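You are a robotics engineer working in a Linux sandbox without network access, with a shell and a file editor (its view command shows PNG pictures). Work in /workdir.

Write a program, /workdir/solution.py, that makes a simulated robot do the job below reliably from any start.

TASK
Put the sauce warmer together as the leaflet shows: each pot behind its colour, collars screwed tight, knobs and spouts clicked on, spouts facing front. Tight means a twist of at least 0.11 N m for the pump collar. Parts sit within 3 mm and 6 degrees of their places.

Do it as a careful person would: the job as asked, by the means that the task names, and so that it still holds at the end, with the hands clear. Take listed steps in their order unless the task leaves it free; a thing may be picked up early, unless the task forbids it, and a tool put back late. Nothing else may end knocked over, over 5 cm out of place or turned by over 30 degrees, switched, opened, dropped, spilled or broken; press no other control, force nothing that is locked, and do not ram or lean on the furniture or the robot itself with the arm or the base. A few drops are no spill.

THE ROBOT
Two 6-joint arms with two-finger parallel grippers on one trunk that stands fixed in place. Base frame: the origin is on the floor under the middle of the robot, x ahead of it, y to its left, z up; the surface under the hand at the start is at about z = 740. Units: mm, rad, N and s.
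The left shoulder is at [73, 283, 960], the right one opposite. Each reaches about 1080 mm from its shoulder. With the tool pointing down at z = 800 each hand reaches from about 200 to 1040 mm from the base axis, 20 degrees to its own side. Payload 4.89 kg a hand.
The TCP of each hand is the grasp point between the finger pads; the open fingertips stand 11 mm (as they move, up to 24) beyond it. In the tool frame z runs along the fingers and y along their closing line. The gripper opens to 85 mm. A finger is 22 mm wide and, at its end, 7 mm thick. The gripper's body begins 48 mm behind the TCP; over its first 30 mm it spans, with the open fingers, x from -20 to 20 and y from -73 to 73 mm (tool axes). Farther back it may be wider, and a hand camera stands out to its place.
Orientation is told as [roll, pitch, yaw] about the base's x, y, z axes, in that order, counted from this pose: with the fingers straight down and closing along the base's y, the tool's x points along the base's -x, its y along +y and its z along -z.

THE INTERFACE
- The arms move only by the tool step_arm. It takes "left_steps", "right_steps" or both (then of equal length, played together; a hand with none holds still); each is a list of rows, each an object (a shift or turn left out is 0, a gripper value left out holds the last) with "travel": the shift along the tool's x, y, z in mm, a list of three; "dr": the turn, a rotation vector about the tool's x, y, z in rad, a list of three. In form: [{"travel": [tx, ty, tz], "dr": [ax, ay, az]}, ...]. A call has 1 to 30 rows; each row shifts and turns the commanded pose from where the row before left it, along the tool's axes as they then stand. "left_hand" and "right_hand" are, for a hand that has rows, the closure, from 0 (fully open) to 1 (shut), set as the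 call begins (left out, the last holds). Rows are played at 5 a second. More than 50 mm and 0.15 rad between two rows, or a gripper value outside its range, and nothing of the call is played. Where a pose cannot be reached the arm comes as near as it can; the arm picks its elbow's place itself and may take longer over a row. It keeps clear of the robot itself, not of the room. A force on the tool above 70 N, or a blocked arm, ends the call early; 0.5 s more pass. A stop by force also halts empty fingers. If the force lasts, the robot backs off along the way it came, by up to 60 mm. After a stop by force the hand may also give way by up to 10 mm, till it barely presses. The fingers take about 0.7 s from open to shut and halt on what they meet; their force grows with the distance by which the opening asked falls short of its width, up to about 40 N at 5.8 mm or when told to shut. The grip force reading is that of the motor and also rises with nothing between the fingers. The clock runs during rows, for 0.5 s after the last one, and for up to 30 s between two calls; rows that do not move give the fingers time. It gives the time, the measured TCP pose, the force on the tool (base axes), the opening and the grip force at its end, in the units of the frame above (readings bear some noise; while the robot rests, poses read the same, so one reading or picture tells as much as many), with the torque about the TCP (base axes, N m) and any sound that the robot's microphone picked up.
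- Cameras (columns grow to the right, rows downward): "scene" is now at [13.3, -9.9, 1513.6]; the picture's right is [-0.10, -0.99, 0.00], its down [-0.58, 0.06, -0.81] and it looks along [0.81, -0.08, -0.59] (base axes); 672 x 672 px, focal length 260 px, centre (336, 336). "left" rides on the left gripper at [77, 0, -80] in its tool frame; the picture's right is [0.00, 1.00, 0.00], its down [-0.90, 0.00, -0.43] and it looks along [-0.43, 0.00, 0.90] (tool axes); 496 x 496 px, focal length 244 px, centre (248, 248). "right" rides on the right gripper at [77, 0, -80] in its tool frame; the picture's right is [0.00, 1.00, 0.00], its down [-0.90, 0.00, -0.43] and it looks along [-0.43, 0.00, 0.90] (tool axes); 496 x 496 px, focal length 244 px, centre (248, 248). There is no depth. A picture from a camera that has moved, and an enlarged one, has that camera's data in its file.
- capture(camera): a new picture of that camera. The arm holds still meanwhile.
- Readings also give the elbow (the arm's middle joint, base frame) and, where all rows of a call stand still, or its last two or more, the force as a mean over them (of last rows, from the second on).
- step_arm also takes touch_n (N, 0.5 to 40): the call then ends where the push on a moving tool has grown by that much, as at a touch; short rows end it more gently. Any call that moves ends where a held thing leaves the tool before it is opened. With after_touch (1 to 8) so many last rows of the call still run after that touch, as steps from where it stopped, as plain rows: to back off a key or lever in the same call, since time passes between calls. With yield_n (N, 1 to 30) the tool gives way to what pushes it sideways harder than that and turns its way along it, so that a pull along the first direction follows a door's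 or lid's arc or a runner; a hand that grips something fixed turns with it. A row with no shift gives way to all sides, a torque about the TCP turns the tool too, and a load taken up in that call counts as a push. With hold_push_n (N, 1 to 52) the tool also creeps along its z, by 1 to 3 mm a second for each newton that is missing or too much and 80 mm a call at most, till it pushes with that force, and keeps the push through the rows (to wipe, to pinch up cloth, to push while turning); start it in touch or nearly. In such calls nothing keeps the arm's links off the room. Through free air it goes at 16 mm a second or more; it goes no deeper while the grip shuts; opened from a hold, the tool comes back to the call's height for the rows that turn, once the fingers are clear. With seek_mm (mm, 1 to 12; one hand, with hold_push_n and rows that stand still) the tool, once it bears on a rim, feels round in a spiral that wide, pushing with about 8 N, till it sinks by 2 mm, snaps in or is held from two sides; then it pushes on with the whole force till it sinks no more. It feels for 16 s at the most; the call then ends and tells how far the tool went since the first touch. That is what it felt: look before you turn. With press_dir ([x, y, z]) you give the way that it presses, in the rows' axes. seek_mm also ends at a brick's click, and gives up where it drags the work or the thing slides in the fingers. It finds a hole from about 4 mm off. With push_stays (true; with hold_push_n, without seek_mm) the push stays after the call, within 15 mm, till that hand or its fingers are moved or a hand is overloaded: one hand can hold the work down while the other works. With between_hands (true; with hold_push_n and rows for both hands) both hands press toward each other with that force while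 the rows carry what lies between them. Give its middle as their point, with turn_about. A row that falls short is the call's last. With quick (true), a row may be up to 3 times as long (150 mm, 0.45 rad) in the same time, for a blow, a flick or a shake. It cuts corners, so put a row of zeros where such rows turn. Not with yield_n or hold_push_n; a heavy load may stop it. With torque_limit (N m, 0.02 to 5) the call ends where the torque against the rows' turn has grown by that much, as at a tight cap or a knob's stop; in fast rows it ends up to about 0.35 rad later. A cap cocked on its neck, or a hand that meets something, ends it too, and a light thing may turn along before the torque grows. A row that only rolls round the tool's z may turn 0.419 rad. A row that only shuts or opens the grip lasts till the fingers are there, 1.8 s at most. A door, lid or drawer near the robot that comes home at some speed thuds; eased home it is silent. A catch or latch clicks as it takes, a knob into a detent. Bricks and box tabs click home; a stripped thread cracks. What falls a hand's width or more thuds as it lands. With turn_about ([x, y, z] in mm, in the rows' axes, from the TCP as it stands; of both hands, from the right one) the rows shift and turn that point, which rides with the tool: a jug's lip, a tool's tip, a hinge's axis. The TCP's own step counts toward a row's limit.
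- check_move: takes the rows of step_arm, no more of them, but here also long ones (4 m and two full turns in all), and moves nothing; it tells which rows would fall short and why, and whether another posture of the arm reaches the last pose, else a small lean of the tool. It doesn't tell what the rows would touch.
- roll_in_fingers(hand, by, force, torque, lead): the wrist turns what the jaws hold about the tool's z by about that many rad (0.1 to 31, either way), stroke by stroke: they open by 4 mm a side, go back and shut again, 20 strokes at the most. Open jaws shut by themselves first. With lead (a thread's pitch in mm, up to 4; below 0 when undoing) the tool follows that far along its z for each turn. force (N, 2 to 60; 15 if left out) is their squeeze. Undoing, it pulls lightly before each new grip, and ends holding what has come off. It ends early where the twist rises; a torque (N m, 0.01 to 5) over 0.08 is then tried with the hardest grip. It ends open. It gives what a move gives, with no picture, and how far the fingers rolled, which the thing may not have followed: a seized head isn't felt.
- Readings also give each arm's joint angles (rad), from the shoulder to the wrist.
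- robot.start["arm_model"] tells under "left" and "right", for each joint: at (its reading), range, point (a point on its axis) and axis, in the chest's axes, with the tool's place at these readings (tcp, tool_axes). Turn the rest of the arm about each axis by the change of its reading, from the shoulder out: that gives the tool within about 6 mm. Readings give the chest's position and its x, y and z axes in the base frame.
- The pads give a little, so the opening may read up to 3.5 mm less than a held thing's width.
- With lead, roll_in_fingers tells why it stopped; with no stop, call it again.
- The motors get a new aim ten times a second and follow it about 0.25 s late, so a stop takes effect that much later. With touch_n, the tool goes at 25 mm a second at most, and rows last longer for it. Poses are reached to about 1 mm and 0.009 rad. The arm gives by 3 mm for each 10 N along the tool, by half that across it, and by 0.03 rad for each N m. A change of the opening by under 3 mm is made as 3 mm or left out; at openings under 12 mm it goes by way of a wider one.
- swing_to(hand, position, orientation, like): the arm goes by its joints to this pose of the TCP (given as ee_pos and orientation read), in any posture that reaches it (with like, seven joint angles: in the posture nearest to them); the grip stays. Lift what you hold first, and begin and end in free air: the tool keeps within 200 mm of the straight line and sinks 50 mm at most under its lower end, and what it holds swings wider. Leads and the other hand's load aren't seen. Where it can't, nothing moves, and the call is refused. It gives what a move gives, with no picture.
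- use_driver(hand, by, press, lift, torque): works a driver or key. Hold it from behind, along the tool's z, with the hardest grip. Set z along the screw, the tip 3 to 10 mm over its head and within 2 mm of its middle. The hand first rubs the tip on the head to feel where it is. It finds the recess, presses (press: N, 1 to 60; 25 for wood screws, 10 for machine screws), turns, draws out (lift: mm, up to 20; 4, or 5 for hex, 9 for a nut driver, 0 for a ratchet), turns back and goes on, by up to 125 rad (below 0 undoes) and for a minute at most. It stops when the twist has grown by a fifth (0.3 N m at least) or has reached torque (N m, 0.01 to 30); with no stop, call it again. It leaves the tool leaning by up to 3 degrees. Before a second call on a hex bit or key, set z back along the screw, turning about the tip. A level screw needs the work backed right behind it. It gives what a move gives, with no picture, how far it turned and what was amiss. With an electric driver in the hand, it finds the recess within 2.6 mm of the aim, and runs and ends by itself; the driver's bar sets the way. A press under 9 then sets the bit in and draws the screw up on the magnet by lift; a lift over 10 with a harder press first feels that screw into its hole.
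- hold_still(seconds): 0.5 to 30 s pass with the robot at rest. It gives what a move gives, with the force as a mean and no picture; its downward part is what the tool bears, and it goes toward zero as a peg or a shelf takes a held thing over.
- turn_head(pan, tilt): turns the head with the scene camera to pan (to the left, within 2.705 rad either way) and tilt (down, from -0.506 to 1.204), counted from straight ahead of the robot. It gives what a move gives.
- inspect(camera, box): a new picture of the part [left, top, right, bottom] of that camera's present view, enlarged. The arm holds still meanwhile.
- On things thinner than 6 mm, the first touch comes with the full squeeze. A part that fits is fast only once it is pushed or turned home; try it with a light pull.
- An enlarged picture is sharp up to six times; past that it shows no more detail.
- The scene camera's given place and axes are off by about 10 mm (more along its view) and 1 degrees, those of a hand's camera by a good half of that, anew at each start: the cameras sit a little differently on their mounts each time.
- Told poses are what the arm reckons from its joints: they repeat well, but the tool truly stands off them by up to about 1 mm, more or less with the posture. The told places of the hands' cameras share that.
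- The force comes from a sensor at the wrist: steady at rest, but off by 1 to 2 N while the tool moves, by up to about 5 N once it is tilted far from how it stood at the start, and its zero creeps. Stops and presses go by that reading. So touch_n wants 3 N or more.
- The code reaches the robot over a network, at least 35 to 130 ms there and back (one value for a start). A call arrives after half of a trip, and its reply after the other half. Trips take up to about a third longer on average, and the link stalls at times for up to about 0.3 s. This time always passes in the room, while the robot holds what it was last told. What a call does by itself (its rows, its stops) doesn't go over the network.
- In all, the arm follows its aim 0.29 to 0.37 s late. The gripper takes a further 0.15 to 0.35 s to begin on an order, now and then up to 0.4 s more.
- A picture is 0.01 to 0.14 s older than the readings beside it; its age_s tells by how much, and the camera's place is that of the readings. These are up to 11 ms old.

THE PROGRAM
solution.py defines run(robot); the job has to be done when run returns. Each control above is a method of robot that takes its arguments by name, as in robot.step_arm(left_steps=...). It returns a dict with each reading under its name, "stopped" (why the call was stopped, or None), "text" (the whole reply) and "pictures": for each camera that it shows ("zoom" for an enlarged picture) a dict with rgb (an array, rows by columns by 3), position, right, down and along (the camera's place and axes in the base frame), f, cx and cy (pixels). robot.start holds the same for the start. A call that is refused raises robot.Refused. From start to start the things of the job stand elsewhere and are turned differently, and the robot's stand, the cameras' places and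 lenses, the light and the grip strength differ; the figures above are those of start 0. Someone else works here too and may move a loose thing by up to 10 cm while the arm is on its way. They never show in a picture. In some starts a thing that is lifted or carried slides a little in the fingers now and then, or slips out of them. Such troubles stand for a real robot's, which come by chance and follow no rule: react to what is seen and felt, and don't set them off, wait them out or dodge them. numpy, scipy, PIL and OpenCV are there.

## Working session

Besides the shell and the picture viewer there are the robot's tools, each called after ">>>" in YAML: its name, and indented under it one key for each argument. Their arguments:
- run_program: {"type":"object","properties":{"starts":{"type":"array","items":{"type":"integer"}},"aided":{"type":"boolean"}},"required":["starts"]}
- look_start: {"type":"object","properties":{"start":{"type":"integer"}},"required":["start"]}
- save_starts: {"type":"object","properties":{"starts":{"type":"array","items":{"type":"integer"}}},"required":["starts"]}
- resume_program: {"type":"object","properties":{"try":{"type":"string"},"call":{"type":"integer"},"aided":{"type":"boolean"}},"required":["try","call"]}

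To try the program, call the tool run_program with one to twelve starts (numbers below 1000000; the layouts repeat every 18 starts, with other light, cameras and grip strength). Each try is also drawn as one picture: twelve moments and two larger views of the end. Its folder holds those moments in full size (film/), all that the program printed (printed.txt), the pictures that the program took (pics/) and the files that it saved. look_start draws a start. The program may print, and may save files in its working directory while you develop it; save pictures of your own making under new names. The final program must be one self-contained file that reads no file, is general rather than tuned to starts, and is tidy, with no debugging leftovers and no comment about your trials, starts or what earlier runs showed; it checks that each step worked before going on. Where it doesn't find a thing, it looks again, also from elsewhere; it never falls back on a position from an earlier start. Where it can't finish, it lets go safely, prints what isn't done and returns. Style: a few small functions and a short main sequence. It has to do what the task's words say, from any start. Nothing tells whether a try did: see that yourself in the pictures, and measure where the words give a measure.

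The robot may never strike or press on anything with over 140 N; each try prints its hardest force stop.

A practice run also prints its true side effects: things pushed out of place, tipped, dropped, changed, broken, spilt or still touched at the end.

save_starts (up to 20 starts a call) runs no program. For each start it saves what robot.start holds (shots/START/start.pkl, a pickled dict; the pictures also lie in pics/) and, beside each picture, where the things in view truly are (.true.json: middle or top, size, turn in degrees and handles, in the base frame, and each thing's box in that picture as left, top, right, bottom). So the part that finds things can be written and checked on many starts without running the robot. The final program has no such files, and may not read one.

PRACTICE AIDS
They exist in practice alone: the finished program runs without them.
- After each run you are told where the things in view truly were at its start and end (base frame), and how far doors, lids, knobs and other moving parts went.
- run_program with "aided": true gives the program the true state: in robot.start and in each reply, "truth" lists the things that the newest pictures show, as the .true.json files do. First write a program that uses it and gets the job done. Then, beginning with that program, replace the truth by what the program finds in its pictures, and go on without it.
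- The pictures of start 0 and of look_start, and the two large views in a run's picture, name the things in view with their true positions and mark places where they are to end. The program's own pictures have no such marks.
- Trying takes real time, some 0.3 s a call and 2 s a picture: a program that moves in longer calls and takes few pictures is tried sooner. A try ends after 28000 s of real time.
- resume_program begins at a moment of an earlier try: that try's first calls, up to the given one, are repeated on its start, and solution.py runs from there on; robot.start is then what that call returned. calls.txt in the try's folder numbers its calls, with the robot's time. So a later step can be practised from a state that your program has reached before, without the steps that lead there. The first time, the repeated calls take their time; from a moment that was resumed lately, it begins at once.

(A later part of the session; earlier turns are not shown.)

```bash
cd /workdir; cat src/c_vision.py src/d_arm.py
```

```text
# ---------------------------------------------------------------- seeing

class View:
    """A picture, the pose of its camera, and the things that may hide others in it."""

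    def __init__(self, picture, camera, blockers=()):
        self.camera, self.blockers = camera, list(blockers)
        self.f = picture["f"]
        self.centre = np.array([picture["cx"], picture["cy"]]) - 0.5
        self.rgb = picture["rgb"].astype(np.float32)
        self.image = cv2.GaussianBlur(np.sqrt(self.rgb + 10), (0, 0), 0.8)

    @property
    def eye(self):
        return self.camera[:3, 3]

    def project(self, points):
        local = (points - self.eye) @ self.camera[:3, :3]
        return self.centre + self.f * local[..., :2] / np.maximum(local[..., 2:], 1)

    def cells(self, points, shifts):
        """Rows and columns of the points under each of the shifts; outside the picture, those of its border."""
        still, moved = ((a @ self.camera[:3, :3]).T.astype(np.float32) for a in (points - self.eye, shifts))
        x, y, z = still[:, None] + moved[:, :, None]
        scale = self.f / z.clip(1)
        return [(a * scale + float(c + 0.5)).astype(np.int32).clip(0, len(self.rgb) - 1) for a, c in zip((y, x), self.centre[::-1])]

    def scale(self, points):
        """Pixels for each mm at these points."""
        return self.f / np.maximum((points - self.eye) @ self.camera[:3, 2], 1)

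    def shows(self, pixels, margin=3):
        return ((pixels > margin) & (pixels < np.array(self.rgb.shape[1::-1]) - margin)).all(-1)

    def normals(self, points, tangents):
        along = unit(self.project(points + 0.05 * tangents) - self.project(points))
        return along[..., ::-1] * [1, -1]


def told_camera(picture):
    axes = np.array([picture[key] for key in ("right", "down", "along")]).T
    return frame(picture["position"], Rotation.from_matrix(axes).as_rotvec())


def sample(image, pixels):
    pixels = pixels.astype(np.float32)
    return cv2.remap(image, pixels[..., 0], pixels[..., 1], cv2.INTER_LINEAR, borderMode=cv2.BORDER_REPLICATE)


def hidden(shape, eye, points):
    """Which points the shape's solids hide from the eye (all in the shape's frame)."""
    rays = eye - points
    rays = np.where(np.abs(rays) < 1e-6, 1e-6, rays)
    result = np.zeros(len(points), bool)
    for x, y, radius, low, high in shape.drums:
        offset, flat = points[:, :2] - (x, y), (rays[:, :2] ** 2).sum(1)
        middle = -(offset * rays[:, :2]).sum(1) / flat
        half = np.sqrt(np.maximum(middle ** 2 - ((offset ** 2).sum(1) - (radius - 0.3) ** 2) / flat, 0))
        ends = (np.array([[low + 0.3], [high - 0.3]]) - points[:, 2]) / rays[:, 2]
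        result |= (np.maximum(middle - half, ends.min(0)).clip(0) < np.minimum(middle + half, ends.max(0)).clip(None, 1))
    for low, high in shape.boxes:
        ends = (np.array([np.add(low, 0.3), np.subtract(high, 0.3)])[:, None] - points) / rays
        result |= ends.min(0).max(1).clip(0) < ends.max(0).min(1).clip(None, 1)
    return result


def outline(shape, eye, step, extra=()):
    """Points on the edges that the eye sees, and their directions (all in the shape's frame)."""
    curves = shape.lines + list(extra)
    for line, radius in shape.tubes:
        line = resample(line, step)[0]
        along = unit(np.gradient(line, axis=0))
        side = np.cross(along, eye - line)
        near = radius / np.linalg.norm(side, axis=1, keepdims=True).clip(radius)
        curves += [line + radius * (near * unit(np.cross(side, along)) + way * np.sqrt(1 - near ** 2) * unit(side))
                   for way in (1, -1)]
    points, tangents = (np.concatenate(part) for part in zip(*(resample(curve, step) for curve in curves)))
    seen = ~hidden(shape, eye, points)
    return points[seen], tangents[seen]


def visible_edges(view, shape, pose, step, extra=()):
    points, tangents = outline(shape, apply(inv(pose), view.eye), step, extra)
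    points, tangents = apply(pose, points), tangents @ pose[:3, :3].T
    seen = view.shows(view.project(points))
    for other in view.blockers:
        seen &= ~hidden(other.shape, apply(inv(other.pose), view.eye), apply(inv(other.pose), points))
    return points[seen], tangents[seen]


def exposure(views, shape, pose):
    """Whether the pictures could show enough of the shape's outline, from 0 to 1."""
    shares = [len(visible_edges(view, shape, pose, 3)[0]) / len(outline(shape, apply(inv(pose), view.eye), 3)[0]) for view in views]
    return min(1, np.mean(shares) / 0.6)


def match_edges(view, shape, pose, reach):
    """For each outline point: the way to the picture's edge (mm, within reach), its normal and its weight."""
    points, tangents = visible_edges(view, shape, pose, shape.step)
    if len(points) < 12:
        return points[:0], points[:0], np.zeros(0), np.zeros(0)
    pixels, normals, scale = view.project(points), view.normals(points, tangents), view.scale(points)
    span = max(3, int(np.ceil(reach * np.median(scale))))
    offsets = np.arange(-span - 2, span + 3)
    across = pixels[:, None] + offsets[:, None] * normals[:, None]
    along = normals[:, None, ::-1] * [1, -1] * max(3, 0.8 * shape.step * np.median(scale))
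    profile = np.mean([sample(view.image, across + k * along) for k in np.linspace(-1, 1, 7)], 0)
    slope = np.linalg.norm(profile[:, 2:] - profile[:, :-2], axis=2)
    before, peak, after = slope[:, :-2], slope[:, 1:-1], slope[:, 2:]
    strength = peak / (peak + 0.35) * ((peak >= before) & (peak >= after))
    best = (strength * np.exp(-0.7 * (offsets[2:-2] / span) ** 2)).argmax(1)
    before, peak, after, strength = (a[np.arange(len(best)), best] for a in (before, peak, after, strength))
    gap = best - span + np.clip(0.5 * (after - before) / np.maximum(2 * peak - before - after, 1e-6), -0.5, 0.5)
    ways = unit(np.cross(tangents, points - view.eye))
    gain = ((view.project(points + 0.1 * ways) - pixels) * normals).sum(1) * 10
    return points, ways, gap / gain, strength ** 2


def fit(views, shape, guess, slack, reach=3.0, mount_slack=None):
    """Fits the shape's outline to the pictures. slack says how far the pose may be from the guess (three
    shifts and three turns); with mount_slack the camera's mounting is fitted too.
    Returns the share of the outline that lies on edges, and the pose."""
    if shape is SPRING and views[-1].scale(guess[:3, 3]) > 2.5:
        quality, pose = max((fit(views, COILS, guess @ frame(turn=yaw * UP), slack, reach) for yaw in ANY[::3]), key=first)
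        return quality, pose @ frame(turn=-yaw_of(inv(guess) @ pose) * UP)
    pivot = frame(apply(guess, shape.middle))
    prior = 1 / np.square(np.r_[slack, np.full(6, 1e-9) if mount_slack is None else mount_slack] + 1e-9)
    cameras, change, pose = [view.camera for view in views], np.zeros(12), guess
    finest = np.median([1.2 / view.scale(pivot[:3, 3]) for view in views]).clip(0.25)
    for reach in np.r_[np.geomspace(max(reach, 2 * finest), 2 * finest, 7), 2 * finest]:
        rows, gaps, weights = [], [], []
        for view in views:
            points, ways, gap, weight = match_edges(view, shape, pose, reach)
            own = [ways, np.cross(points - apply(pose, shape.middle), ways)]
            mount = [-a @ view.camera[:3, :3] for a in (ways, np.cross(points - view.eye, ways))]
            rows.append(np.hstack(own + mount))
            gaps.append(gap)
            weights.append(weight)
        rows, gaps, weights = np.vstack(rows), np.concatenate(gaps), np.concatenate(weights)
        if not len(gaps):
            return 0.0, guess
        step = np.zeros(12)
        for width in (reach, reach / 2, reach / 3):
            trust = weights / (1 + ((gaps - rows @ step) / width) ** 2) ** 2 / (4 * finest * reach)
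            step = np.linalg.solve(rows.T * trust @ rows + np.diag(prior), rows.T @ (trust * gaps) - prior * change)
        change += step
        pose = pivot @ frame(change[:3], change[3:6]) @ inv(pivot) @ guess
        for view, camera in zip(views, cameras):
            view.camera = camera @ frame(change[6:9], change[9:])
    return float(np.mean((np.abs(gaps - rows @ step) < 1.2 * finest) & (weights > 0.1))), pose


@lru_cache(2)
def edge_evidence(view, blur):
    """For eight directions: how surely an edge with that normal lies within blur pixels."""
    gx, gy = (cv2.Sobel(view.image, cv2.CV_32F, *order) / 4 for order in ((1, 0), (0, 1)))
    xx, yy, xy = (cv2.GaussianBlur((a * b).sum(2), (0, 0), 0.7) for a, b in ((gx, gx), (gy, gy), (gx, gy)))
    power = xx + yy + 1e-6
    disc = cv2.getStructuringElement(cv2.MORPH_ELLIPSE, (2 * blur + 1,) * 2)
    agreement = [((xx - yy) * np.cos(a) + 2 * xy * np.sin(a)) / power for a in np.arange(8) * np.pi / 4]
    maps = np.array([cv2.dilate((power / (power + 0.3) * a.clip(0) ** 3).astype(np.float32), disc) for a in agreement])
    maps[:, [0, -1]] = maps[:, :, [0, -1]] = 0
    return maps - 0.4 * np.roll(maps, 4, axis=0)


def search(view, shape, centre, half, attitudes, ground=None):
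    """The likeliest poses of the shape within half of centre, on the ground if given, each with its score."""
    grid = 1.3 * shape.step if ground is None else 3
    evidence = edge_evidence(view, int(np.ceil(0.5 * grid * view.scale(centre))))
    count = np.ceil(half / 60)
    patch = half / count
    square = np.array([(x, y, 0) for x, y in product(np.arange(-patch, patch, grid), repeat=2)])
    hits = []
    for dx, dy in product((2 * np.arange(count) + 1) * patch - half, repeat=2):
        middle = centre + (dx, dy, 0)
        shifts = square if ground is None else square - np.outer(ground.headroom(middle + square), UP)
        for pose in (shifted(turned, middle) for turned in attitudes):
            points, tangents = outline(shape, apply(inv(pose), view.eye), 2.5 * shape.step, shape.grain)
            points = apply(pose, points)
            normals = view.normals(points, tangents @ pose[:3, :3].T)
            channel = np.round(np.arctan2(normals[:, 1], normals[:, 0]) * 8 / np.pi).astype(int) % 8
            scores = evidence[(channel, *view.cells(points, shifts))].mean(1)
            hits += [(scores[i], shifted(pose, shifts[i])) for i in np.argsort(-scores)[:60 if ground is None else 1:3]]
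    return distinct(hits, 15) if ground is None else hits


def distinct(hits, distance):
    """The (score, pose) pairs from the best down, without those near a better one."""
    kept = []
    for score, pose in sorted(hits, key=first, reverse=True)[:300]:
        if all(apart(pose, other) > distance for _, other in kept):
            kept.append((score, pose))
    return kept


def settle(views, shape, guess, reach=3.0, loose=1.0):
    """Fits a resting thing; loose says how far its height and lean may be off the guess."""
    return fit(views, shape, guess, (6, 6, min(loose, 6), 0.01 * loose, 0.01 * loose, 0.2), reach)


def orient(view, pose):
    """The pump body's pose, turned to where the picture shows its outlet nipple."""
    def support(turned):
        _, _, gaps, weights = match_edges(view, OUTLET, turned, 1.0)
        return np.sum(np.sqrt(weights) * np.exp(-gaps ** 2))

    return max((pose @ frame(turn=yaw * UP) for yaw in np.arange(0, 2 * np.pi, 0.035)), key=support)


def spot(view, shape, centre, half):
    """Upright things of this shape near centre, the surest first, each with its sureness."""
    hits = []
    for score, pose in search(view, shape, centre, half, [frame(turn=yaw * UP) for yaw in shape.yaws])[:4]:
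        quality, pose = settle([view], shape, pose, loose=0)
        hits.append((score * quality, pose))
    return distinct(hits, 15)


def spot_fallen(view, shape, centre, half, ground):
    """Poses in which a thing of this shape may lie on the ground; first those that explain most of the picture."""
    def extent(pose):
        points = visible_edges(view, shape, pose, 2.5 * shape.step, shape.grain)[0]
        return len(np.unique(view.project(points) // (5 * view.scale(centre)), axis=0))

    rolls, yaws = ANY[::3] if shape is SPOUT else (0,), np.arange(32) * np.pi / 16
    turns = [(0, 0, 0), (0, np.pi, 0), *product(yaws, (0.4, 0.8, 1.2, np.pi / 2, 1.9, 2.4), rolls)]
    attitudes = [shape.lying(frame(turn=Rotation.from_euler("ZYZ", turn).as_rotvec())) for turn in turns]
    hits = sorted(search(view, shape, centre, half, attitudes, ground), key=first, reverse=True)[:300]
    hits = [((score - 0.25) * extent(pose), pose) for score, pose in hits if score > 0.42]
    return [pose for _, pose in sorted(hits, key=first, reverse=True)]


def colour_at(view, points):
    return np.log(np.median(sample(view.rgb, view.project(points)[None])[0], 0) + 5)


class Camera:
    """Takes enlarged pictures; its owner keeps camera (its pose) up to date."""

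    def __init__(self, robot, name, picture):
        self.robot, self.name, self.picture = robot, name, picture

    def look(self, points, blockers=(), margin=8):
        whole, size = View(self.picture, self.camera), len(self.picture["rgb"])
        pixels, margin = whole.project(points), margin * whole.scale(points.mean(0))
        low, high = (pixels.min(0) - margin).clip(0, size), (pixels.max(0) + margin).clip(0, size)
        side = int(np.clip(max(high - low), size / 10, size))
        left, top = (int(edge) for edge in ((low + high - side) / 2).clip(0, size - side))
        reply = self.robot.inspect(camera=self.name, box=[left, top, left + side, top + side])
        return View(reply["pictures"]["zoom"], self.camera, blockers)


class Head(Camera):
    def __init__(self, robot):
        robot.turn_head(pan=0.1, tilt=0.72)
        super().__init__(robot, "scene", robot.capture(camera="scene")["pictures"]["scene"])
        self.camera = told_camera(self.picture)


# ---------------------------------------------------------------- the arms

def tool_pose(tips, yaw, tilt, width):
    """The tool with its fingertips at tips, closing on the level and leaning forward by tilt."""
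    return frame(tips, yaw * UP) @ frame(turn=(0, np.pi - tilt, 0)) @ frame((0, 0, -fingertip(width)))


def facing(pose):
    """The tool's yaw."""
    return np.arctan2(-pose[0, 1], pose[1, 1])


def between(start, end, stride):
    """Poses from start (left out) to end; the tool turns by way of facing forward."""
    swing = facing(end) - facing(start)
    swing = swing if abs(wrap(swing)) > 0.5 else wrap(swing)
    rest = turn_of(inv(start) @ upright(0, 0, 0, -swing) @ end)
    shift = end[:3, 3] - start[:3, 3]
    count = int(max(np.linalg.norm(shift) / stride, (abs(swing) + np.linalg.norm(rest)) / 0.14)) + 1
    return [shifted(spun(start @ frame(turn=rest * s), start[:3, 3], swing * s), shift * s)
            for s in np.arange(1, count + 1) / count]


class Arm(Camera):
    def __init__(self, robot, side):
        super().__init__(robot, side, robot.start["pictures"][side])
        self.sign = 1 if side == "left" else -1
        self.shoulder = np.array([60, 420 * self.sign, 960])
        self.home = tool_pose((380, 600 * self.sign, 1030), 0, 0, 0)
        self.held, self.hold, self.plan, self.heard = None, None, None, ""
        self.bias = np.zeros(3)    # where the tool truly is, from where the arm reckons it
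        self.note(robot.start)
        self.mount = inv(self.pose) @ told_camera(self.picture)

    def note(self, reply):
        turn = Rotation.from_euler("xyz", reply[self.name + "_orientation"]).as_rotvec()
        self.pose = frame(reply[self.name + "_ee_pos"] + self.bias, turn) @ frame(turn=(0, np.pi, 0))
        self.opening = int(reply[self.name + "_opening"])
        self.push, self.twist = reply[self.name + "_contact_force"][2], reply[self.name + "_moment"][2]
        self.heard += reply["text"]
        if self.held:
            self.held.pose = self.pose @ self.hold

    @property
    def camera(self):
        return self.pose @ self.mount

    @property
    def fingers(self):
        return Thing(hand_shape(self.opening, self.opening + 1, False), self.pose)

    def heading(self, point):
        return np.arctan2(*(point - self.shoulder)[1::-1])

    def slack(self, pose):
        """By how many mm the arm could still stretch at this tool pose; below 0 it is out of reach."""
        along = pose[:3, 2]
        wrist = pose[:3, 3] - 242 * along - self.shoulder
        plane = np.arctan2(wrist[1], wrist[0]) + self.sign * np.arcsin(min(1, 134 / np.hypot(*wrist[:2])))
        ahead = np.array([np.cos(plane), np.sin(plane), 0])
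        link = unit(np.cross(along, np.cross(UP, ahead)))
        roll = np.arctan2(np.cross(link, pose[:3, 0]) @ along, -link @ pose[:3, 0])
        if abs(roll) > 2.85 or abs(facing(pose)) > 2.85:
            return -1
        return 806 - np.hypot((wrist - 100 * link) @ ahead, wrist[2] - 100 * link[2])

    def play(self, rows, **options):
        """Plays the rows and tells whether they were stopped."""
        for row in range(0, len(rows), 30):
            try:
                reply = self.robot.step_arm(**{self.name + "_steps": rows[row:row + 30]}, **options)
            except self.robot.Refused as refusal:
                raise Trouble(f"a move was refused ({refusal})") from None
            self.note(reply)
            if reply["stopped"]:
                return True
        return False

    def move(self, *goals, stride=40, **options):
        """Goes straight from goal to goal and tells whether it was stopped."""
        rows, at = [], self.pose
        for goal in goals:
            for pose in between(at, goal, stride):
                step = inv(at) @ pose
                rows.append({"travel": step[:3, 3].round(1).tolist(), "dr": turn_of(step).tolist()})
                at = at @ frame(rows[-1]["travel"], rows[-1]["dr"])
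        return self.play(rows + [{}], **options)

    def go(self, *goals, stride=40):
        """Moves through free air."""
        stopped, miss = self.move(*goals, stride=stride), inv(self.pose) @ goals[-1]
        self.check_grip()
        if stopped or np.linalg.norm(miss[:3, 3]) > 12 or np.linalg.norm(turn_of(miss)) > 0.06:
            raise Trouble("the arm did not get where it was sent")

    def feel(self, goal, force=4):
        """Moves slowly until the goal or a touch, and tells whether it touched."""
        return self.move(goal, stride=3, touch_n=force)

    def press(self, force, way=0.0):
        """Pushes down until the force is reached; way is how far the work may sink meanwhile."""
        self.move(raised(self.pose, -way - 0.65 * force), stride=1.5, touch_n=force)

    def seek(self):
        """Feels round for the opening on whose rim the held part bears."""
        self.play([{}] * 3, hold_push_n=8, seek_mm=4, press_dir=(-self.pose[2, :3]).tolist())

    def ease(self):
        """Takes the push off."""
        if self.push > 3:
            self.move(raised(self.pose, 0.5 * self.push), stride=4)

    def grip(self, width):
        self.play([{}], **{self.name + "_hand": float(np.clip(1 - width / 85, 0, 1))})

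    def take(self, thing):
        self.held, self.hold = thing, inv(self.pose) @ thing.pose

    def check_grip(self):
        if self.held and not -3.5 < self.opening - self.plan.step.width < 9:
            raise Trouble(f"the fingers do not hold the {self.held.shape.name}")

    def release(self, width):
        self.ease()
        self.held = None
        self.grip(width)

    def carrying(self, pose):
        """The tool pose that brings the held thing to this pose."""
        return pose @ inv(self.hold)
```

```bash
cd /workdir; cat src/e_plan.py src/f_survey.py
```

```text
# ---------------------------------------------------------------- planning

class Relief:
    """The heights of the things on the table, each widened by a margin."""
    CORNER, SIZE = np.array([100, -1000]), (2000, 1300)

    def __init__(self, things, margin, above=0.0):
        self.heights = np.full(self.SIZE, TABLE + above, np.float32)
        solids = [apply(thing.pose, solid) for thing in things for solid in thing.shape.solids]
        for solid in sorted(solids, key=lambda points: points[:, 2].max()):
            hull, top = cv2.convexHull(np.round(solid[:, :2] - self.CORNER).astype(np.int32)), solid[:, 2].max() + above
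            cv2.fillConvexPoly(self.heights, hull, top)
            cv2.polylines(self.heights, [hull], True, top, 2 * margin)

    def headroom(self, points):
        x, y = np.round(points[:, :2] - self.CORNER).astype(int).clip(0, np.array(self.SIZE[::-1]) - 1).T
        return points[:, 2] - self.heights[y, x]


class Room:
    """Judges tool poses among these things; the hand has to come near those that are close."""

    def __init__(self, things, close):
        self.tight = Relief(things, 2, 1)
        self.wide = Relief([thing for thing in things if thing not in close], 16)

    def cost(self, arm, pose, hand, rise):
        """What speaks against this pose and the rise from it; infinite if it cannot be taken."""
        tilt = np.pi - lean_of(pose)
        if tilt > 1.25:
            return np.inf
        points, slack = apply(pose, hand.cloud), min(arm.slack(pose), arm.slack(raised(pose, rise)))
        if slack < 0 or self.tight.headroom(points).min() < 0:
            return np.inf
        crowding = np.sqrt(np.mean(self.wide.headroom(points) < 10))
        sideways = abs(wrap(facing(pose) - arm.heading(pose[:3, 3])))
        return 4 * crowding + max(0, 1 - slack / 30) + 0.12 * sideways + 0.5 * tilt


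def clash(step, grasp, way=UP):
    """Whether the hand, coming to this grasp against the way, would run into the part (all in the part's frame)."""
    hand, tool = hand_shape(step.width + 2, step.gape + 4), shifted(grasp, -1.5 * way)
    return (hidden(step.shape, 1e4 * way, apply(tool, hand.cloud)).any()
            or hidden(hand, apply(inv(tool), -1e4 * way), apply(inv(tool), step.shape.cloud)).any())


def route(arm, goal, things):
    """Poses that lead up, over all things and down to the goal."""
    relief = Relief([thing for thing in things if thing is not arm.held], 25)
    cloud = hand_shape(arm.opening, arm.opening).cloud
    if arm.held:
        cloud = np.vstack([cloud, apply(arm.hold, arm.held.shape.cloud)])
    line = [arm.pose] + between(arm.pose, goal, 38)
    ways = []
    for bow in (0, 50, 100, 160):
        way = [shifted(pose, (-bow * np.sin(np.pi * i / (len(line) - 1)), 0, 0)) for i, pose in enumerate(line)]
        need = np.array([pose[2, 3] + max(18 - relief.headroom(points).min(), CRUISE - points[:, 2].min())
                         for pose in way for points in [apply(pose, cloud)]])
        level = np.minimum(np.maximum.accumulate(need), np.maximum.accumulate(need[::-1])[::-1])
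        level = np.maximum(level, np.linspace(max(level[0], arm.pose[2, 3]), max(level[-1], goal[2, 3]), len(way)))
        way = [raised(pose, z - pose[2, 3]) for pose, z in zip(way, level)]
        ways.append((min(-8, *map(arm.slack, way[1:])), way))
    slack, way = max(ways, key=first)
    if slack < -25:
        raise Trouble("there is no clear way for the arm")
    return [way[0], *way, way[-1], goal]


@dataclass
class Step:
    """How one kind of part is held and where it goes."""
    shape: Shape
    width: float         # between the pads
    gape: float          # opening before and after
    low: float           # lowest point of the fingers above the part's foot
    into: Shape          # the part that takes it
    mouth: tuple         # where they first meet, on that part
    depth: float         # how far the hand then brings it down
    push: float          # N
    sinks: float = 0.0   # how much further down it ends
    aside: float = 0.0   # of the grip from the part's axis

    def grasp(self, yaw, tilt, side=1):
        """The tool pose in the part's frame."""
        tips = (10 * np.tan(tilt) * bool(self.aside), side * self.aside, self.low + 11 * np.sin(tilt))
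        return upright(0, 0, 0, yaw) @ tool_pose(tips, 0, tilt, self.width)


STEPS = {step.shape: step for step in (
    Step(POT, 4, 28, 75, HOUSING, (0, 0, 80), 68, 10, aside=43),
    Step(BODY, 28, 42, 101.5, POT, (0, 0, 100), 94, 14),
    Step(SPRING, 19, 40, 52, BODY, (0, 0, 122), 49, 0, sinks=69),
    Step(PLUNGER, 10, 34, 58, BODY, (0, 0, 122), 48, 5),
    Step(COLLAR, 38, 54, 3, PLUNGER, (0, 0, 85), 43, 6, sinks=6),
    Step(SPOUT, 9, 28, 24.5, BODY, (NIPPLE, 0, 114), 15, 32),
    Step(KNOB, 34, 52, 6, PLUNGER, (0, 0, 85), 12, 25))}
TILTS = (0, 0.12, 0.25, 0.38, 0.5, 0.62, 0.75)


@dataclass
class Plan:
    cost: float
    arm: Arm
    part: Thing
    step: Step
    grasp: np.ndarray    # the tool in the part's frame
    way: np.ndarray      # from where the hand comes
    spin: float = None   # by how much the part arrives turned from its goal; None if it is only to be set down


def plan_transfer(arms, things, part, goal, close):
    """The best way to bring a part that stands more or less upright to the goal."""
    step, others = STEPS[part.shape], [thing for thing in things if thing is not part]
    there, here = Room(others, close), Room(others, ())
    rise = max(step.depth + HOVER, CRUISE - goal[2, 3])
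    opened, opening = hand_shape(step.gape, step.gape), hand_shape(step.width, step.gape)
    yaws = np.array((0, np.pi) if part.shape is SPOUT else ANY)
    spins = wrap(yaws - yaws[:, None])
    turning = {BODY: 2 + abs(spins), SPOUT: np.inf}.get(part.shape, 0.03 * abs(spins))
    plans = []
    for arm, tilt, side in product(arms, TILTS, (1, -1)[:1 + bool(step.aside)]):
        grasps = [step.grasp(yaw, tilt, side) for yaw in yaws]
        picks = [np.inf if lean_of(part.pose) > 0.6 or (part.shape is BODY and clash(step, grasp))
                 else here.cost(arm, part.pose @ grasp, opened, CRUISE - part.place[2]) for grasp in grasps]
        puts = [there.cost(arm, goal @ grasp, opening, rise) for grasp in grasps]
        costs = np.add.outer(picks, puts) + np.where(abs(spins) < 0.01, 0, turning)
        pick, put = np.unravel_index(costs.argmin(), costs.shape)
        plans.append(Plan(costs[pick, put], arm, part, step, grasps[pick], part.pose[:3, 2], spins[pick, put]))
    return min(plans, key=lambda plan: plan.cost)


def lengthwise_grips(part):
    """The usual grips of a part, each with its flaw and the way from which the hand comes."""
    step = STEPS[part.shape]
    for yaw, tilt, side in product((0, np.pi) if part.shape is SPOUT else ANY, TILTS, (1, -1)[:1 + bool(step.aside)]):
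        if part.shape is POT or lean_of(part.pose) < 0.6:
            yield 0, step, step.grasp(yaw, tilt, side), part.pose[:3, 2]


def crosswise_grips(part):
    """The same for grips across the round pieces of a part, however it lies."""
    for line, radius in (tube for tube in part.shape.tubes if 4 < tube[1] < 20):
        step = replace(STEPS[part.shape], width=2 * radius, gape=2 * radius + 20)
        points, tangents = resample(line, 4.9)
        for point, along in zip(apply(part.pose, points), tangents @ part.pose[:3, :3].T):
            yaws = np.arctan2(along[1], along[0]) + np.array(ANY[::3 if abs(along[2]) > 0.98 else 12])
            for yaw, tilt, bite, side in product(yaws, np.arange(-1.2, 1.3, 0.15), (8, 5, 3), (1, -1)):
                pose = tool_pose(point, yaw, tilt, step.width) @ frame((side * (11 - bite), 0, bite))
                yield 4 / bite + np.linalg.norm(point - part.middle) / 60, step, inv(part.pose) @ pose, UP


def free_grips(arms, room, part):
    """Plans for taking the part in any way; chance has a small say, so that a grip that has failed is not kept to."""
    for flaw, step, grasp, way in (*lengthwise_grips(part), *crosswise_grips(part)):
        hand = hand_shape(step.gape, step.gape)
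        for arm in arms:
            cost = room.cost(arm, part.pose @ grasp, hand, CRUISE - TABLE)
            if np.isfinite(cost) and (part.shape is POT or not clash(step, grasp, way @ part.pose[:3, :3])):
                yield Plan(cost + flaw + np.random.uniform(0, 0.2), arm, part, step, grasp, way)


def plan_rest(plan, room, rests):
    """The best of these (drawback, pose) pairs for setting the part down with the plan's grasp, with its cost."""
    hand = hand_shape(plan.step.width, plan.step.gape)
    return min([(np.inf, None)] + [(drawback + room.cost(plan.arm, pose @ plan.grasp, hand, CRUISE - TABLE), pose)
                                   for drawback, pose in rests], key=first)


def plan_rescue(arms, room, part, rests):
    """The best grip for bringing a part to one of these rests."""
    least, best = np.inf, None
    for plan in sorted(free_grips(arms, room, part), key=lambda plan: plan.cost):
        better = [rest for rest in rests if plan.cost + rest[0] < least]
        least, best = min((least, best), (plan.cost + plan_rest(plan, room, better)[0], plan), key=first)
    if best is None:
        raise Trouble(f"no hand can take the {part.shape.name}")
    return best


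def plan_stroke(arms, things, close, part, low, by):
    """The arm, its grasp and the angle for turning a seated part as far toward by as one stroke can."""
    step = replace(STEPS[part.shape], low=low)
    room = Room([thing for thing in things if thing is not part], close)
    hand, pace = hand_shape(step.gape, step.gape), 0.2 * np.sign(by)
    strokes = []
    for arm, tilt in product(arms, TILTS[:5]):
        grasps = [step.grasp(arm.heading(part.place) + pace * i - yaw_of(part.pose), tilt) for i in range(-13, 14)]
        costs = np.array([room.cost(arm, part.pose @ grasp, hand, 75) for grasp in grasps] + [np.inf])
        for i, grasp in enumerate(grasps):
            angle = min(abs(by), 0.2 * (np.isinf(costs[i:]).argmax() - 1))
            if angle > 0 and not (part.shape is BODY and clash(step, grasp)):
                cost = costs[i:i + int(angle / 0.2) + 1].mean() + 3 * tilt - 1.5 * np.log(angle)
                strokes.append((cost, arm, grasp, angle * np.sign(by)))
    if not strokes:
        raise Trouble(f"there is no room to turn the {part.shape.name}")
    return min(strokes, key=first)[1:]


# ---------------------------------------------------------------- the bench and what stands on it

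@dataclass(eq=False)
class Well:
    name: str
    y: float
    parts: dict


class Bench:
    def __init__(self, robot):
        self.arms = [Arm(robot, "left"), Arm(robot, "right")]
        self.head = Head(robot)
        self.housing, self.wells, self.things = None, [], []
        self.lost = []      # things as they were last known
        self.places = []    # well on the table: between and a little behind the things as they first stood

    @property
    def seated(self):
        return [part for well in self.wells for part in well.parts.values()]

    @property
    def carrier(self):
        return next((arm for arm in self.arms if arm.held), None)

    def loose(self, shape):
        taken = self.seated + [arm.held for arm in self.arms]
        return [thing for thing in self.things if thing.shape is shape and thing not in taken]

    def lacks(self, shape):
        return sum(thing.shape is shape for thing in self.things) < 2

    def gone(self, shape):
        return [thing for thing in self.lost if thing.shape is shape]

    def besides(self, part):
        return [thing for thing in self.things if thing is not part]

    def forget(self, thing):
        self.things.remove(thing)
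        self.lost.append(thing)

    def travel(self, arm, goal):
        self.park(but=arm)
        arm.go(*route(arm, goal, self.things))

    def park(self, but=None):
        for arm in self.arms:
            if arm is not but and apart(arm.pose, arm.home) > 20:
                arm.go(*route(arm, arm.home, self.things))

    def visit(self, point, distance, turn=0.0, aim=0.35):
        """Brings the camera of a free hand over the point, and gives that arm."""
        arms = sorted((arm for arm in self.arms if not arm.held), key=lambda arm: apart(arm.pose, frame(point)))
        poses = [(arm, vantage(arm, point, turn, tilt + abs(turn) / 3, distance, aim))
                 for tilt, arm in product((0, 0.15, 0.3, 0.45, 0.6), arms)]
        arm, pose = max(poses, key=lambda pair: min(pair[0].slack(pair[1]), 10))
        self.park(but=arm)
        arm.move(*route(arm, pose, self.things)[:-1])
        return arm

    def flank(self, arm):
        """Brings the other hand's camera to where it sees this arm's load from the side, and gives that arm."""
        other, hand = self.arms[arm.sign > 0], hand_shape(0, 60).cloud[::5]

        def merit(pose):
            gap = cdist(apply(pose, hand), apply(arm.pose, hand)).min()
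            return min(0, other.slack(pose), gap - 60) + abs(np.sin(facing(pose) - facing(arm.pose)))

        poses = [vantage(other, arm.held.middle, arm.sign * turn, tilt, 340)
                 for tilt, turn in product((0.55, 0.8), np.arange(-0.3, 1.4, 0.2))]
        for pose in sorted(poses, key=merit, reverse=True)[:6]:
            with suppress(Trouble):
                other.move(*route(other, pose, self.things))
                break
        return other

    def look(self, camera, *subjects, margin=8):
        """A picture of these things."""
        blockers = [thing for thing in self.things if (thing,) != subjects] + [arm.fingers for arm in self.arms]
        return camera.look(np.vstack([thing.cloud for thing in subjects]), blockers, margin)


def region(centre, half, height=110):
    return centre + np.array(list(product((-half, half), (-half, half), (0, height))))


def vantage(arm, point, turn, tilt, distance, aim=0.35):
    """The tool pose from which the hand's camera sees the point; a small aim keeps the fingers out of the picture."""
    pose = tool_pose(point, arm.heading(point) + turn, tilt + 0.35 - aim, 0)
    return shifted(pose, point - apply(pose, arm.mount[:3, 3] + distance * np.array([-np.sin(aim), 0, np.cos(aim)])))


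def find_housing(bench):
    centre = np.array([840, 80, TABLE])
    view = bench.head.look(region(centre, 420))
    sureness, pose = spot(view, HOUSING, centre, 300)[0]
    if sureness < SURE:
        raise Trouble("the housing is not to be seen")
    bench.housing = Thing(HOUSING, pose)
    bench.things = [bench.housing]
    bench.wells = [Well(name, y, {HOUSING: bench.housing}) for name, y in zip(("left", "right"), WELLS)]
    view.blockers = list(bench.things)
    bench.things += [Thing(LEAFLET, pose) for _, pose in spot(view, LEAFLET, pose[:3, 3] + (180, 0, 0), 120)[:1]]


def calibrate_hand(bench, arm):
    """Finds the camera's true mounting from several views of the housing, and makes both arms agree on its pose."""
    housing, views = bench.housing, []
    for turn, tilt in ((0, 0.3), (0.9, 0.35), (0, 0.8), (-0.9, 0.35)):
        poses = (vantage(arm, housing.place + 70 * UP, turn, tilt + more, 290) for more in (0, 0.15, 0.3))
        bench.travel(arm, max(poses, key=lambda pose: min(arm.slack(pose), 5)))
        views.append(arm.look(housing.cloud, [arm.fingers], margin=20))
    pose = spot(views[0], HOUSING, np.r_[housing.place[:2], TABLE], 60)[0][1]
    for reach in (14, 5, 2):
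        quality, pose = fit(views, HOUSING, upright(*pose[:2, 3], TABLE, yaw_of(pose)), (9, 9, 1, 0, 0, 0.1), reach,
                            mount_slack=(6, 6, 6, 0.012, 0.012, 0.012))
    if quality < 0.7:
        raise Trouble("the views of the housing do not agree")
    if arm is bench.arms[0]:
        housing.pose = upright(*pose[:2, 3], TABLE, yaw_of(pose))
    arm.mount, error = inv(arm.pose) @ views[-1].camera, housing.place - pose[:3, 3]
    arm.pose, arm.bias = shifted(arm.pose, error), arm.bias + error


def calibrate_head(bench):
    """Corrects the scene camera by the housing's known pose."""
    bench.park()
    housing = bench.housing
    view = bench.head.look(housing.cloud, margin=50)
    seen = spot(view, HOUSING, np.r_[housing.place[:2], TABLE], 60)[0][1]
    view.camera = shifted(view.camera, housing.place - seen[:3, 3])
    for reach in (6, 2):
        fit([view], HOUSING, housing.pose, np.zeros(6), reach, mount_slack=(15, 15, 15, 0.02, 0.02, 0.02))
    bench.head.camera = view.camera


def sightings(bench, centre, view, shape):
    """Where the view seems to show this shape standing: on the draining blocks or on the table."""
    seats = {PLUNGER: [(0, 0, 4)], SPOUT: [(0, y, 24) for y in PEGS]}.get(shape)
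    if not seats:
        return spot(view, shape, centre, 170)
    blocks = [block for block in bench.loose(BLOCK) if np.abs(block.place - centre).max() < 170
              and all(apart(block.pose, part.pose) > 60 for part in bench.loose(shape))]
    fits = [max((settle([view], shape, block.pose @ frame(seat), reach, loose=0) for seat in seats for reach in (3, 7)), key=first)
            for block in blocks]
    return [(0.6 * quality, pose) for quality, pose in fits]


def have_room(bench, things, avoided=()):
    """Those of the things, all of one shape, whose room is not taken up by others."""
    sunk = [BLOCK] * any(thing.shape in (PLUNGER, SPOUT) for thing in things)
    taken = Relief([other for other in (*bench.things, *avoided) if other.shape not in sunk], 0)
    return [thing for thing in things if np.mean(taken.headroom(thing.cloud) < -5) < 0.25]


def gather(bench, sights, shape):
    """Notes the standing things of this shape that the pictures show and that are not known yet."""
    least, hits = {POT: 0.5, COLLAR: 0.5, BLOCK: 0.5, KNOB: 0.6}.get(shape, SURE), []
    for centre, view in sights:
        view.blockers += [thing for thing in bench.things if thing not in view.blockers]
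        hits += [hit for hit in sightings(bench, centre, view, shape) if first(hit) > least]
    for _, pose in distinct(hits, 15):
        if bench.lacks(shape):
            bench.things += have_room(bench, [Thing(shape, pose)], bench.gone(shape))


def see_around(bench, shape, guesses, views=()):
    """Looks from two sides, and notes the part if one of the guessed poses leads to it."""
    part = Thing(shape, guesses[0])
    views = [*views, *(bench.look(bench.visit(part.middle, 230, turn), part, margin=30) for turn in (0.8, -0.8))]
    stands = [frame(), frame(turn=(np.pi, 0, 0))] * (shape in (COLLAR, KNOB))
    for reach in (5, 3):
        guesses += [shifted(stand, part.middle - Thing(shape, stand).middle) for stand in stands]
        fits = [settle(views, shape, guess, reach, loose=20) for guess in guesses]
        quality, part.pose = max(((quality * exposure(views, shape, pose), pose) for quality, pose in fits), key=first)
        views, guesses = views[-2:], [part.pose]
    if shape is SPRING and part.pose[:3, 2] @ (-0.3, 0, 1) < 0:    # either end will do as its top
        part.pose = part.pose @ frame((0, 0, 70), (np.pi, 0, 0))
    if lean_of(part.pose) < 0.04:
        part.pose = upright(*part.place, yaw_of(part.pose))
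    if quality > 0.9 * GOOD:
        bench.things += have_room(bench, [part])


def hunt(bench, centre, view, shape):
    """Notes a part of this shape that lies around centre in any way."""
    ground = Relief([thing for thing in bench.things if thing.shape in (HOUSING, BLOCK, BODY)], 0)
    view.blockers += [thing for thing in bench.things if thing not in view.blockers]
    found = have_room(bench, [Thing(shape, pose) for pose in spot_fallen(view, shape, centre, 150, ground)])
    for _ in range(2):
        if found and bench.lacks(shape):
            alike = [part for part in found if np.linalg.norm(part.middle - found[0].middle) < 25]
            found = [part for part in found if part not in alike]
            with suppress(Trouble):
                see_around(bench, shape, [shifted(part.pose, depth * unit(view.eye - part.middle))
                                          for part in alike[:12] for depth in (0, -12, 12)], [view])


def from_head(bench, centre):
    bench.park()
    return centre, bench.head.look(region(centre, 165), margin=0)


def from_hand(bench, centre):
    arm = bench.visit(centre, 320, aim=0.1)
    return centre, arm.look(region(centre, 150, 50), [arm.fingers], margin=0)


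def take_stock(bench):
    """Looks, from ever new places, until two of each part are known."""
    missing = list(filter(bench.lacks, (POT, BODY, BLOCK, COLLAR, KNOB, PLUNGER, SPOUT, SPRING)))
    tiles = [np.array([x, y, TABLE]) for x in (700, 980) for y in (-340, -40, 260, 560)]
    sights = [from_head(bench, centre) for centre in tiles if missing]
    for shape in missing:
        if not (shape in (COLLAR, KNOB) and bench.gone(shape)):    # these may have turned over
            gather(bench, sights, shape)
    for shape in filter(bench.lacks, STEPS):
        near = np.r_[(bench.gone(shape) or [bench.housing])[-1].middle[:2], TABLE]
        spots = [(from_hand, bench.housing.place + (x, y, 0)) for x in (110, -130) for y in (0, 220, -220, 440, -440)]
        spots += [(from_head, centre) for centre in (near, *tiles) if bench.gone(shape)]
        for sight, centre in sorted(spots, key=lambda spot: np.linalg.norm(spot[1] - near)):
            with suppress(Trouble):
                if bench.lacks(shape) and bench.gone(shape):
                    hunt(bench, *sight(bench, centre), shape)
                elif bench.lacks(shape):
                    gather(bench, [sight(bench, centre)], shape)


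def refit(views, thing):
    """Brings a resting thing's pose up to date and tells whether the pictures show it there."""
    for view in views:
        view.blockers = [other for other in view.blockers if other is not thing]
    fits = [settle(views, thing.shape, thing.pose, reach) for reach in (2, 5)]
    if max(map(first, fits)) < 0.8:
        guesses = search(views[0], thing.shape, thing.place, 12, [attitude(thing.pose)])[:2]
        fits += [settle(views, thing.shape, guess) for _, guess in guesses]
    quality, pose = max(fits, key=lambda hit: first(hit) - 0.015 * apart(hit[1], thing.pose))
    for view in views:
        view.blockers.append(thing)
    if quality > GOOD:
        thing.pose = pose
    return quality > GOOD


def review(bench):
    """Follows the housing if it has moved, and forgets the loose things that are not seen in their places."""
    bench.park()
    housing, was = bench.housing, bench.housing.pose
    view = bench.head.look(region(housing.place, 230), bench.seated)
    if not refit([view], housing):
        housing.pose = spot(view, HOUSING, np.r_[housing.place[:2], TABLE], 120)[0][1]
    for part in set(bench.seated) - {housing}:
        part.pose = housing.pose @ inv(was) @ part.pose
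    for thing in [thing for shape in (BLOCK, *STEPS) for thing in bench.loose(shape)]:
        if not refit([bench.head.look(thing.cloud, bench.things, 20)], thing):
            bench.forget(thing)
    take_stock(bench)


def survey(bench):
    bench.park()
    find_housing(bench)
    for arm in bench.arms:
        calibrate_hand(bench, arm)
    calibrate_head(bench)
    take_stock(bench)
    middles = [thing.middle[:2] + (25, 0) for thing in bench.things if thing.shape is not LEAFLET]
    bench.places = [upright(*(a + b) / 2) for a, b in combinations_with_replacement(middles, 2)]
```

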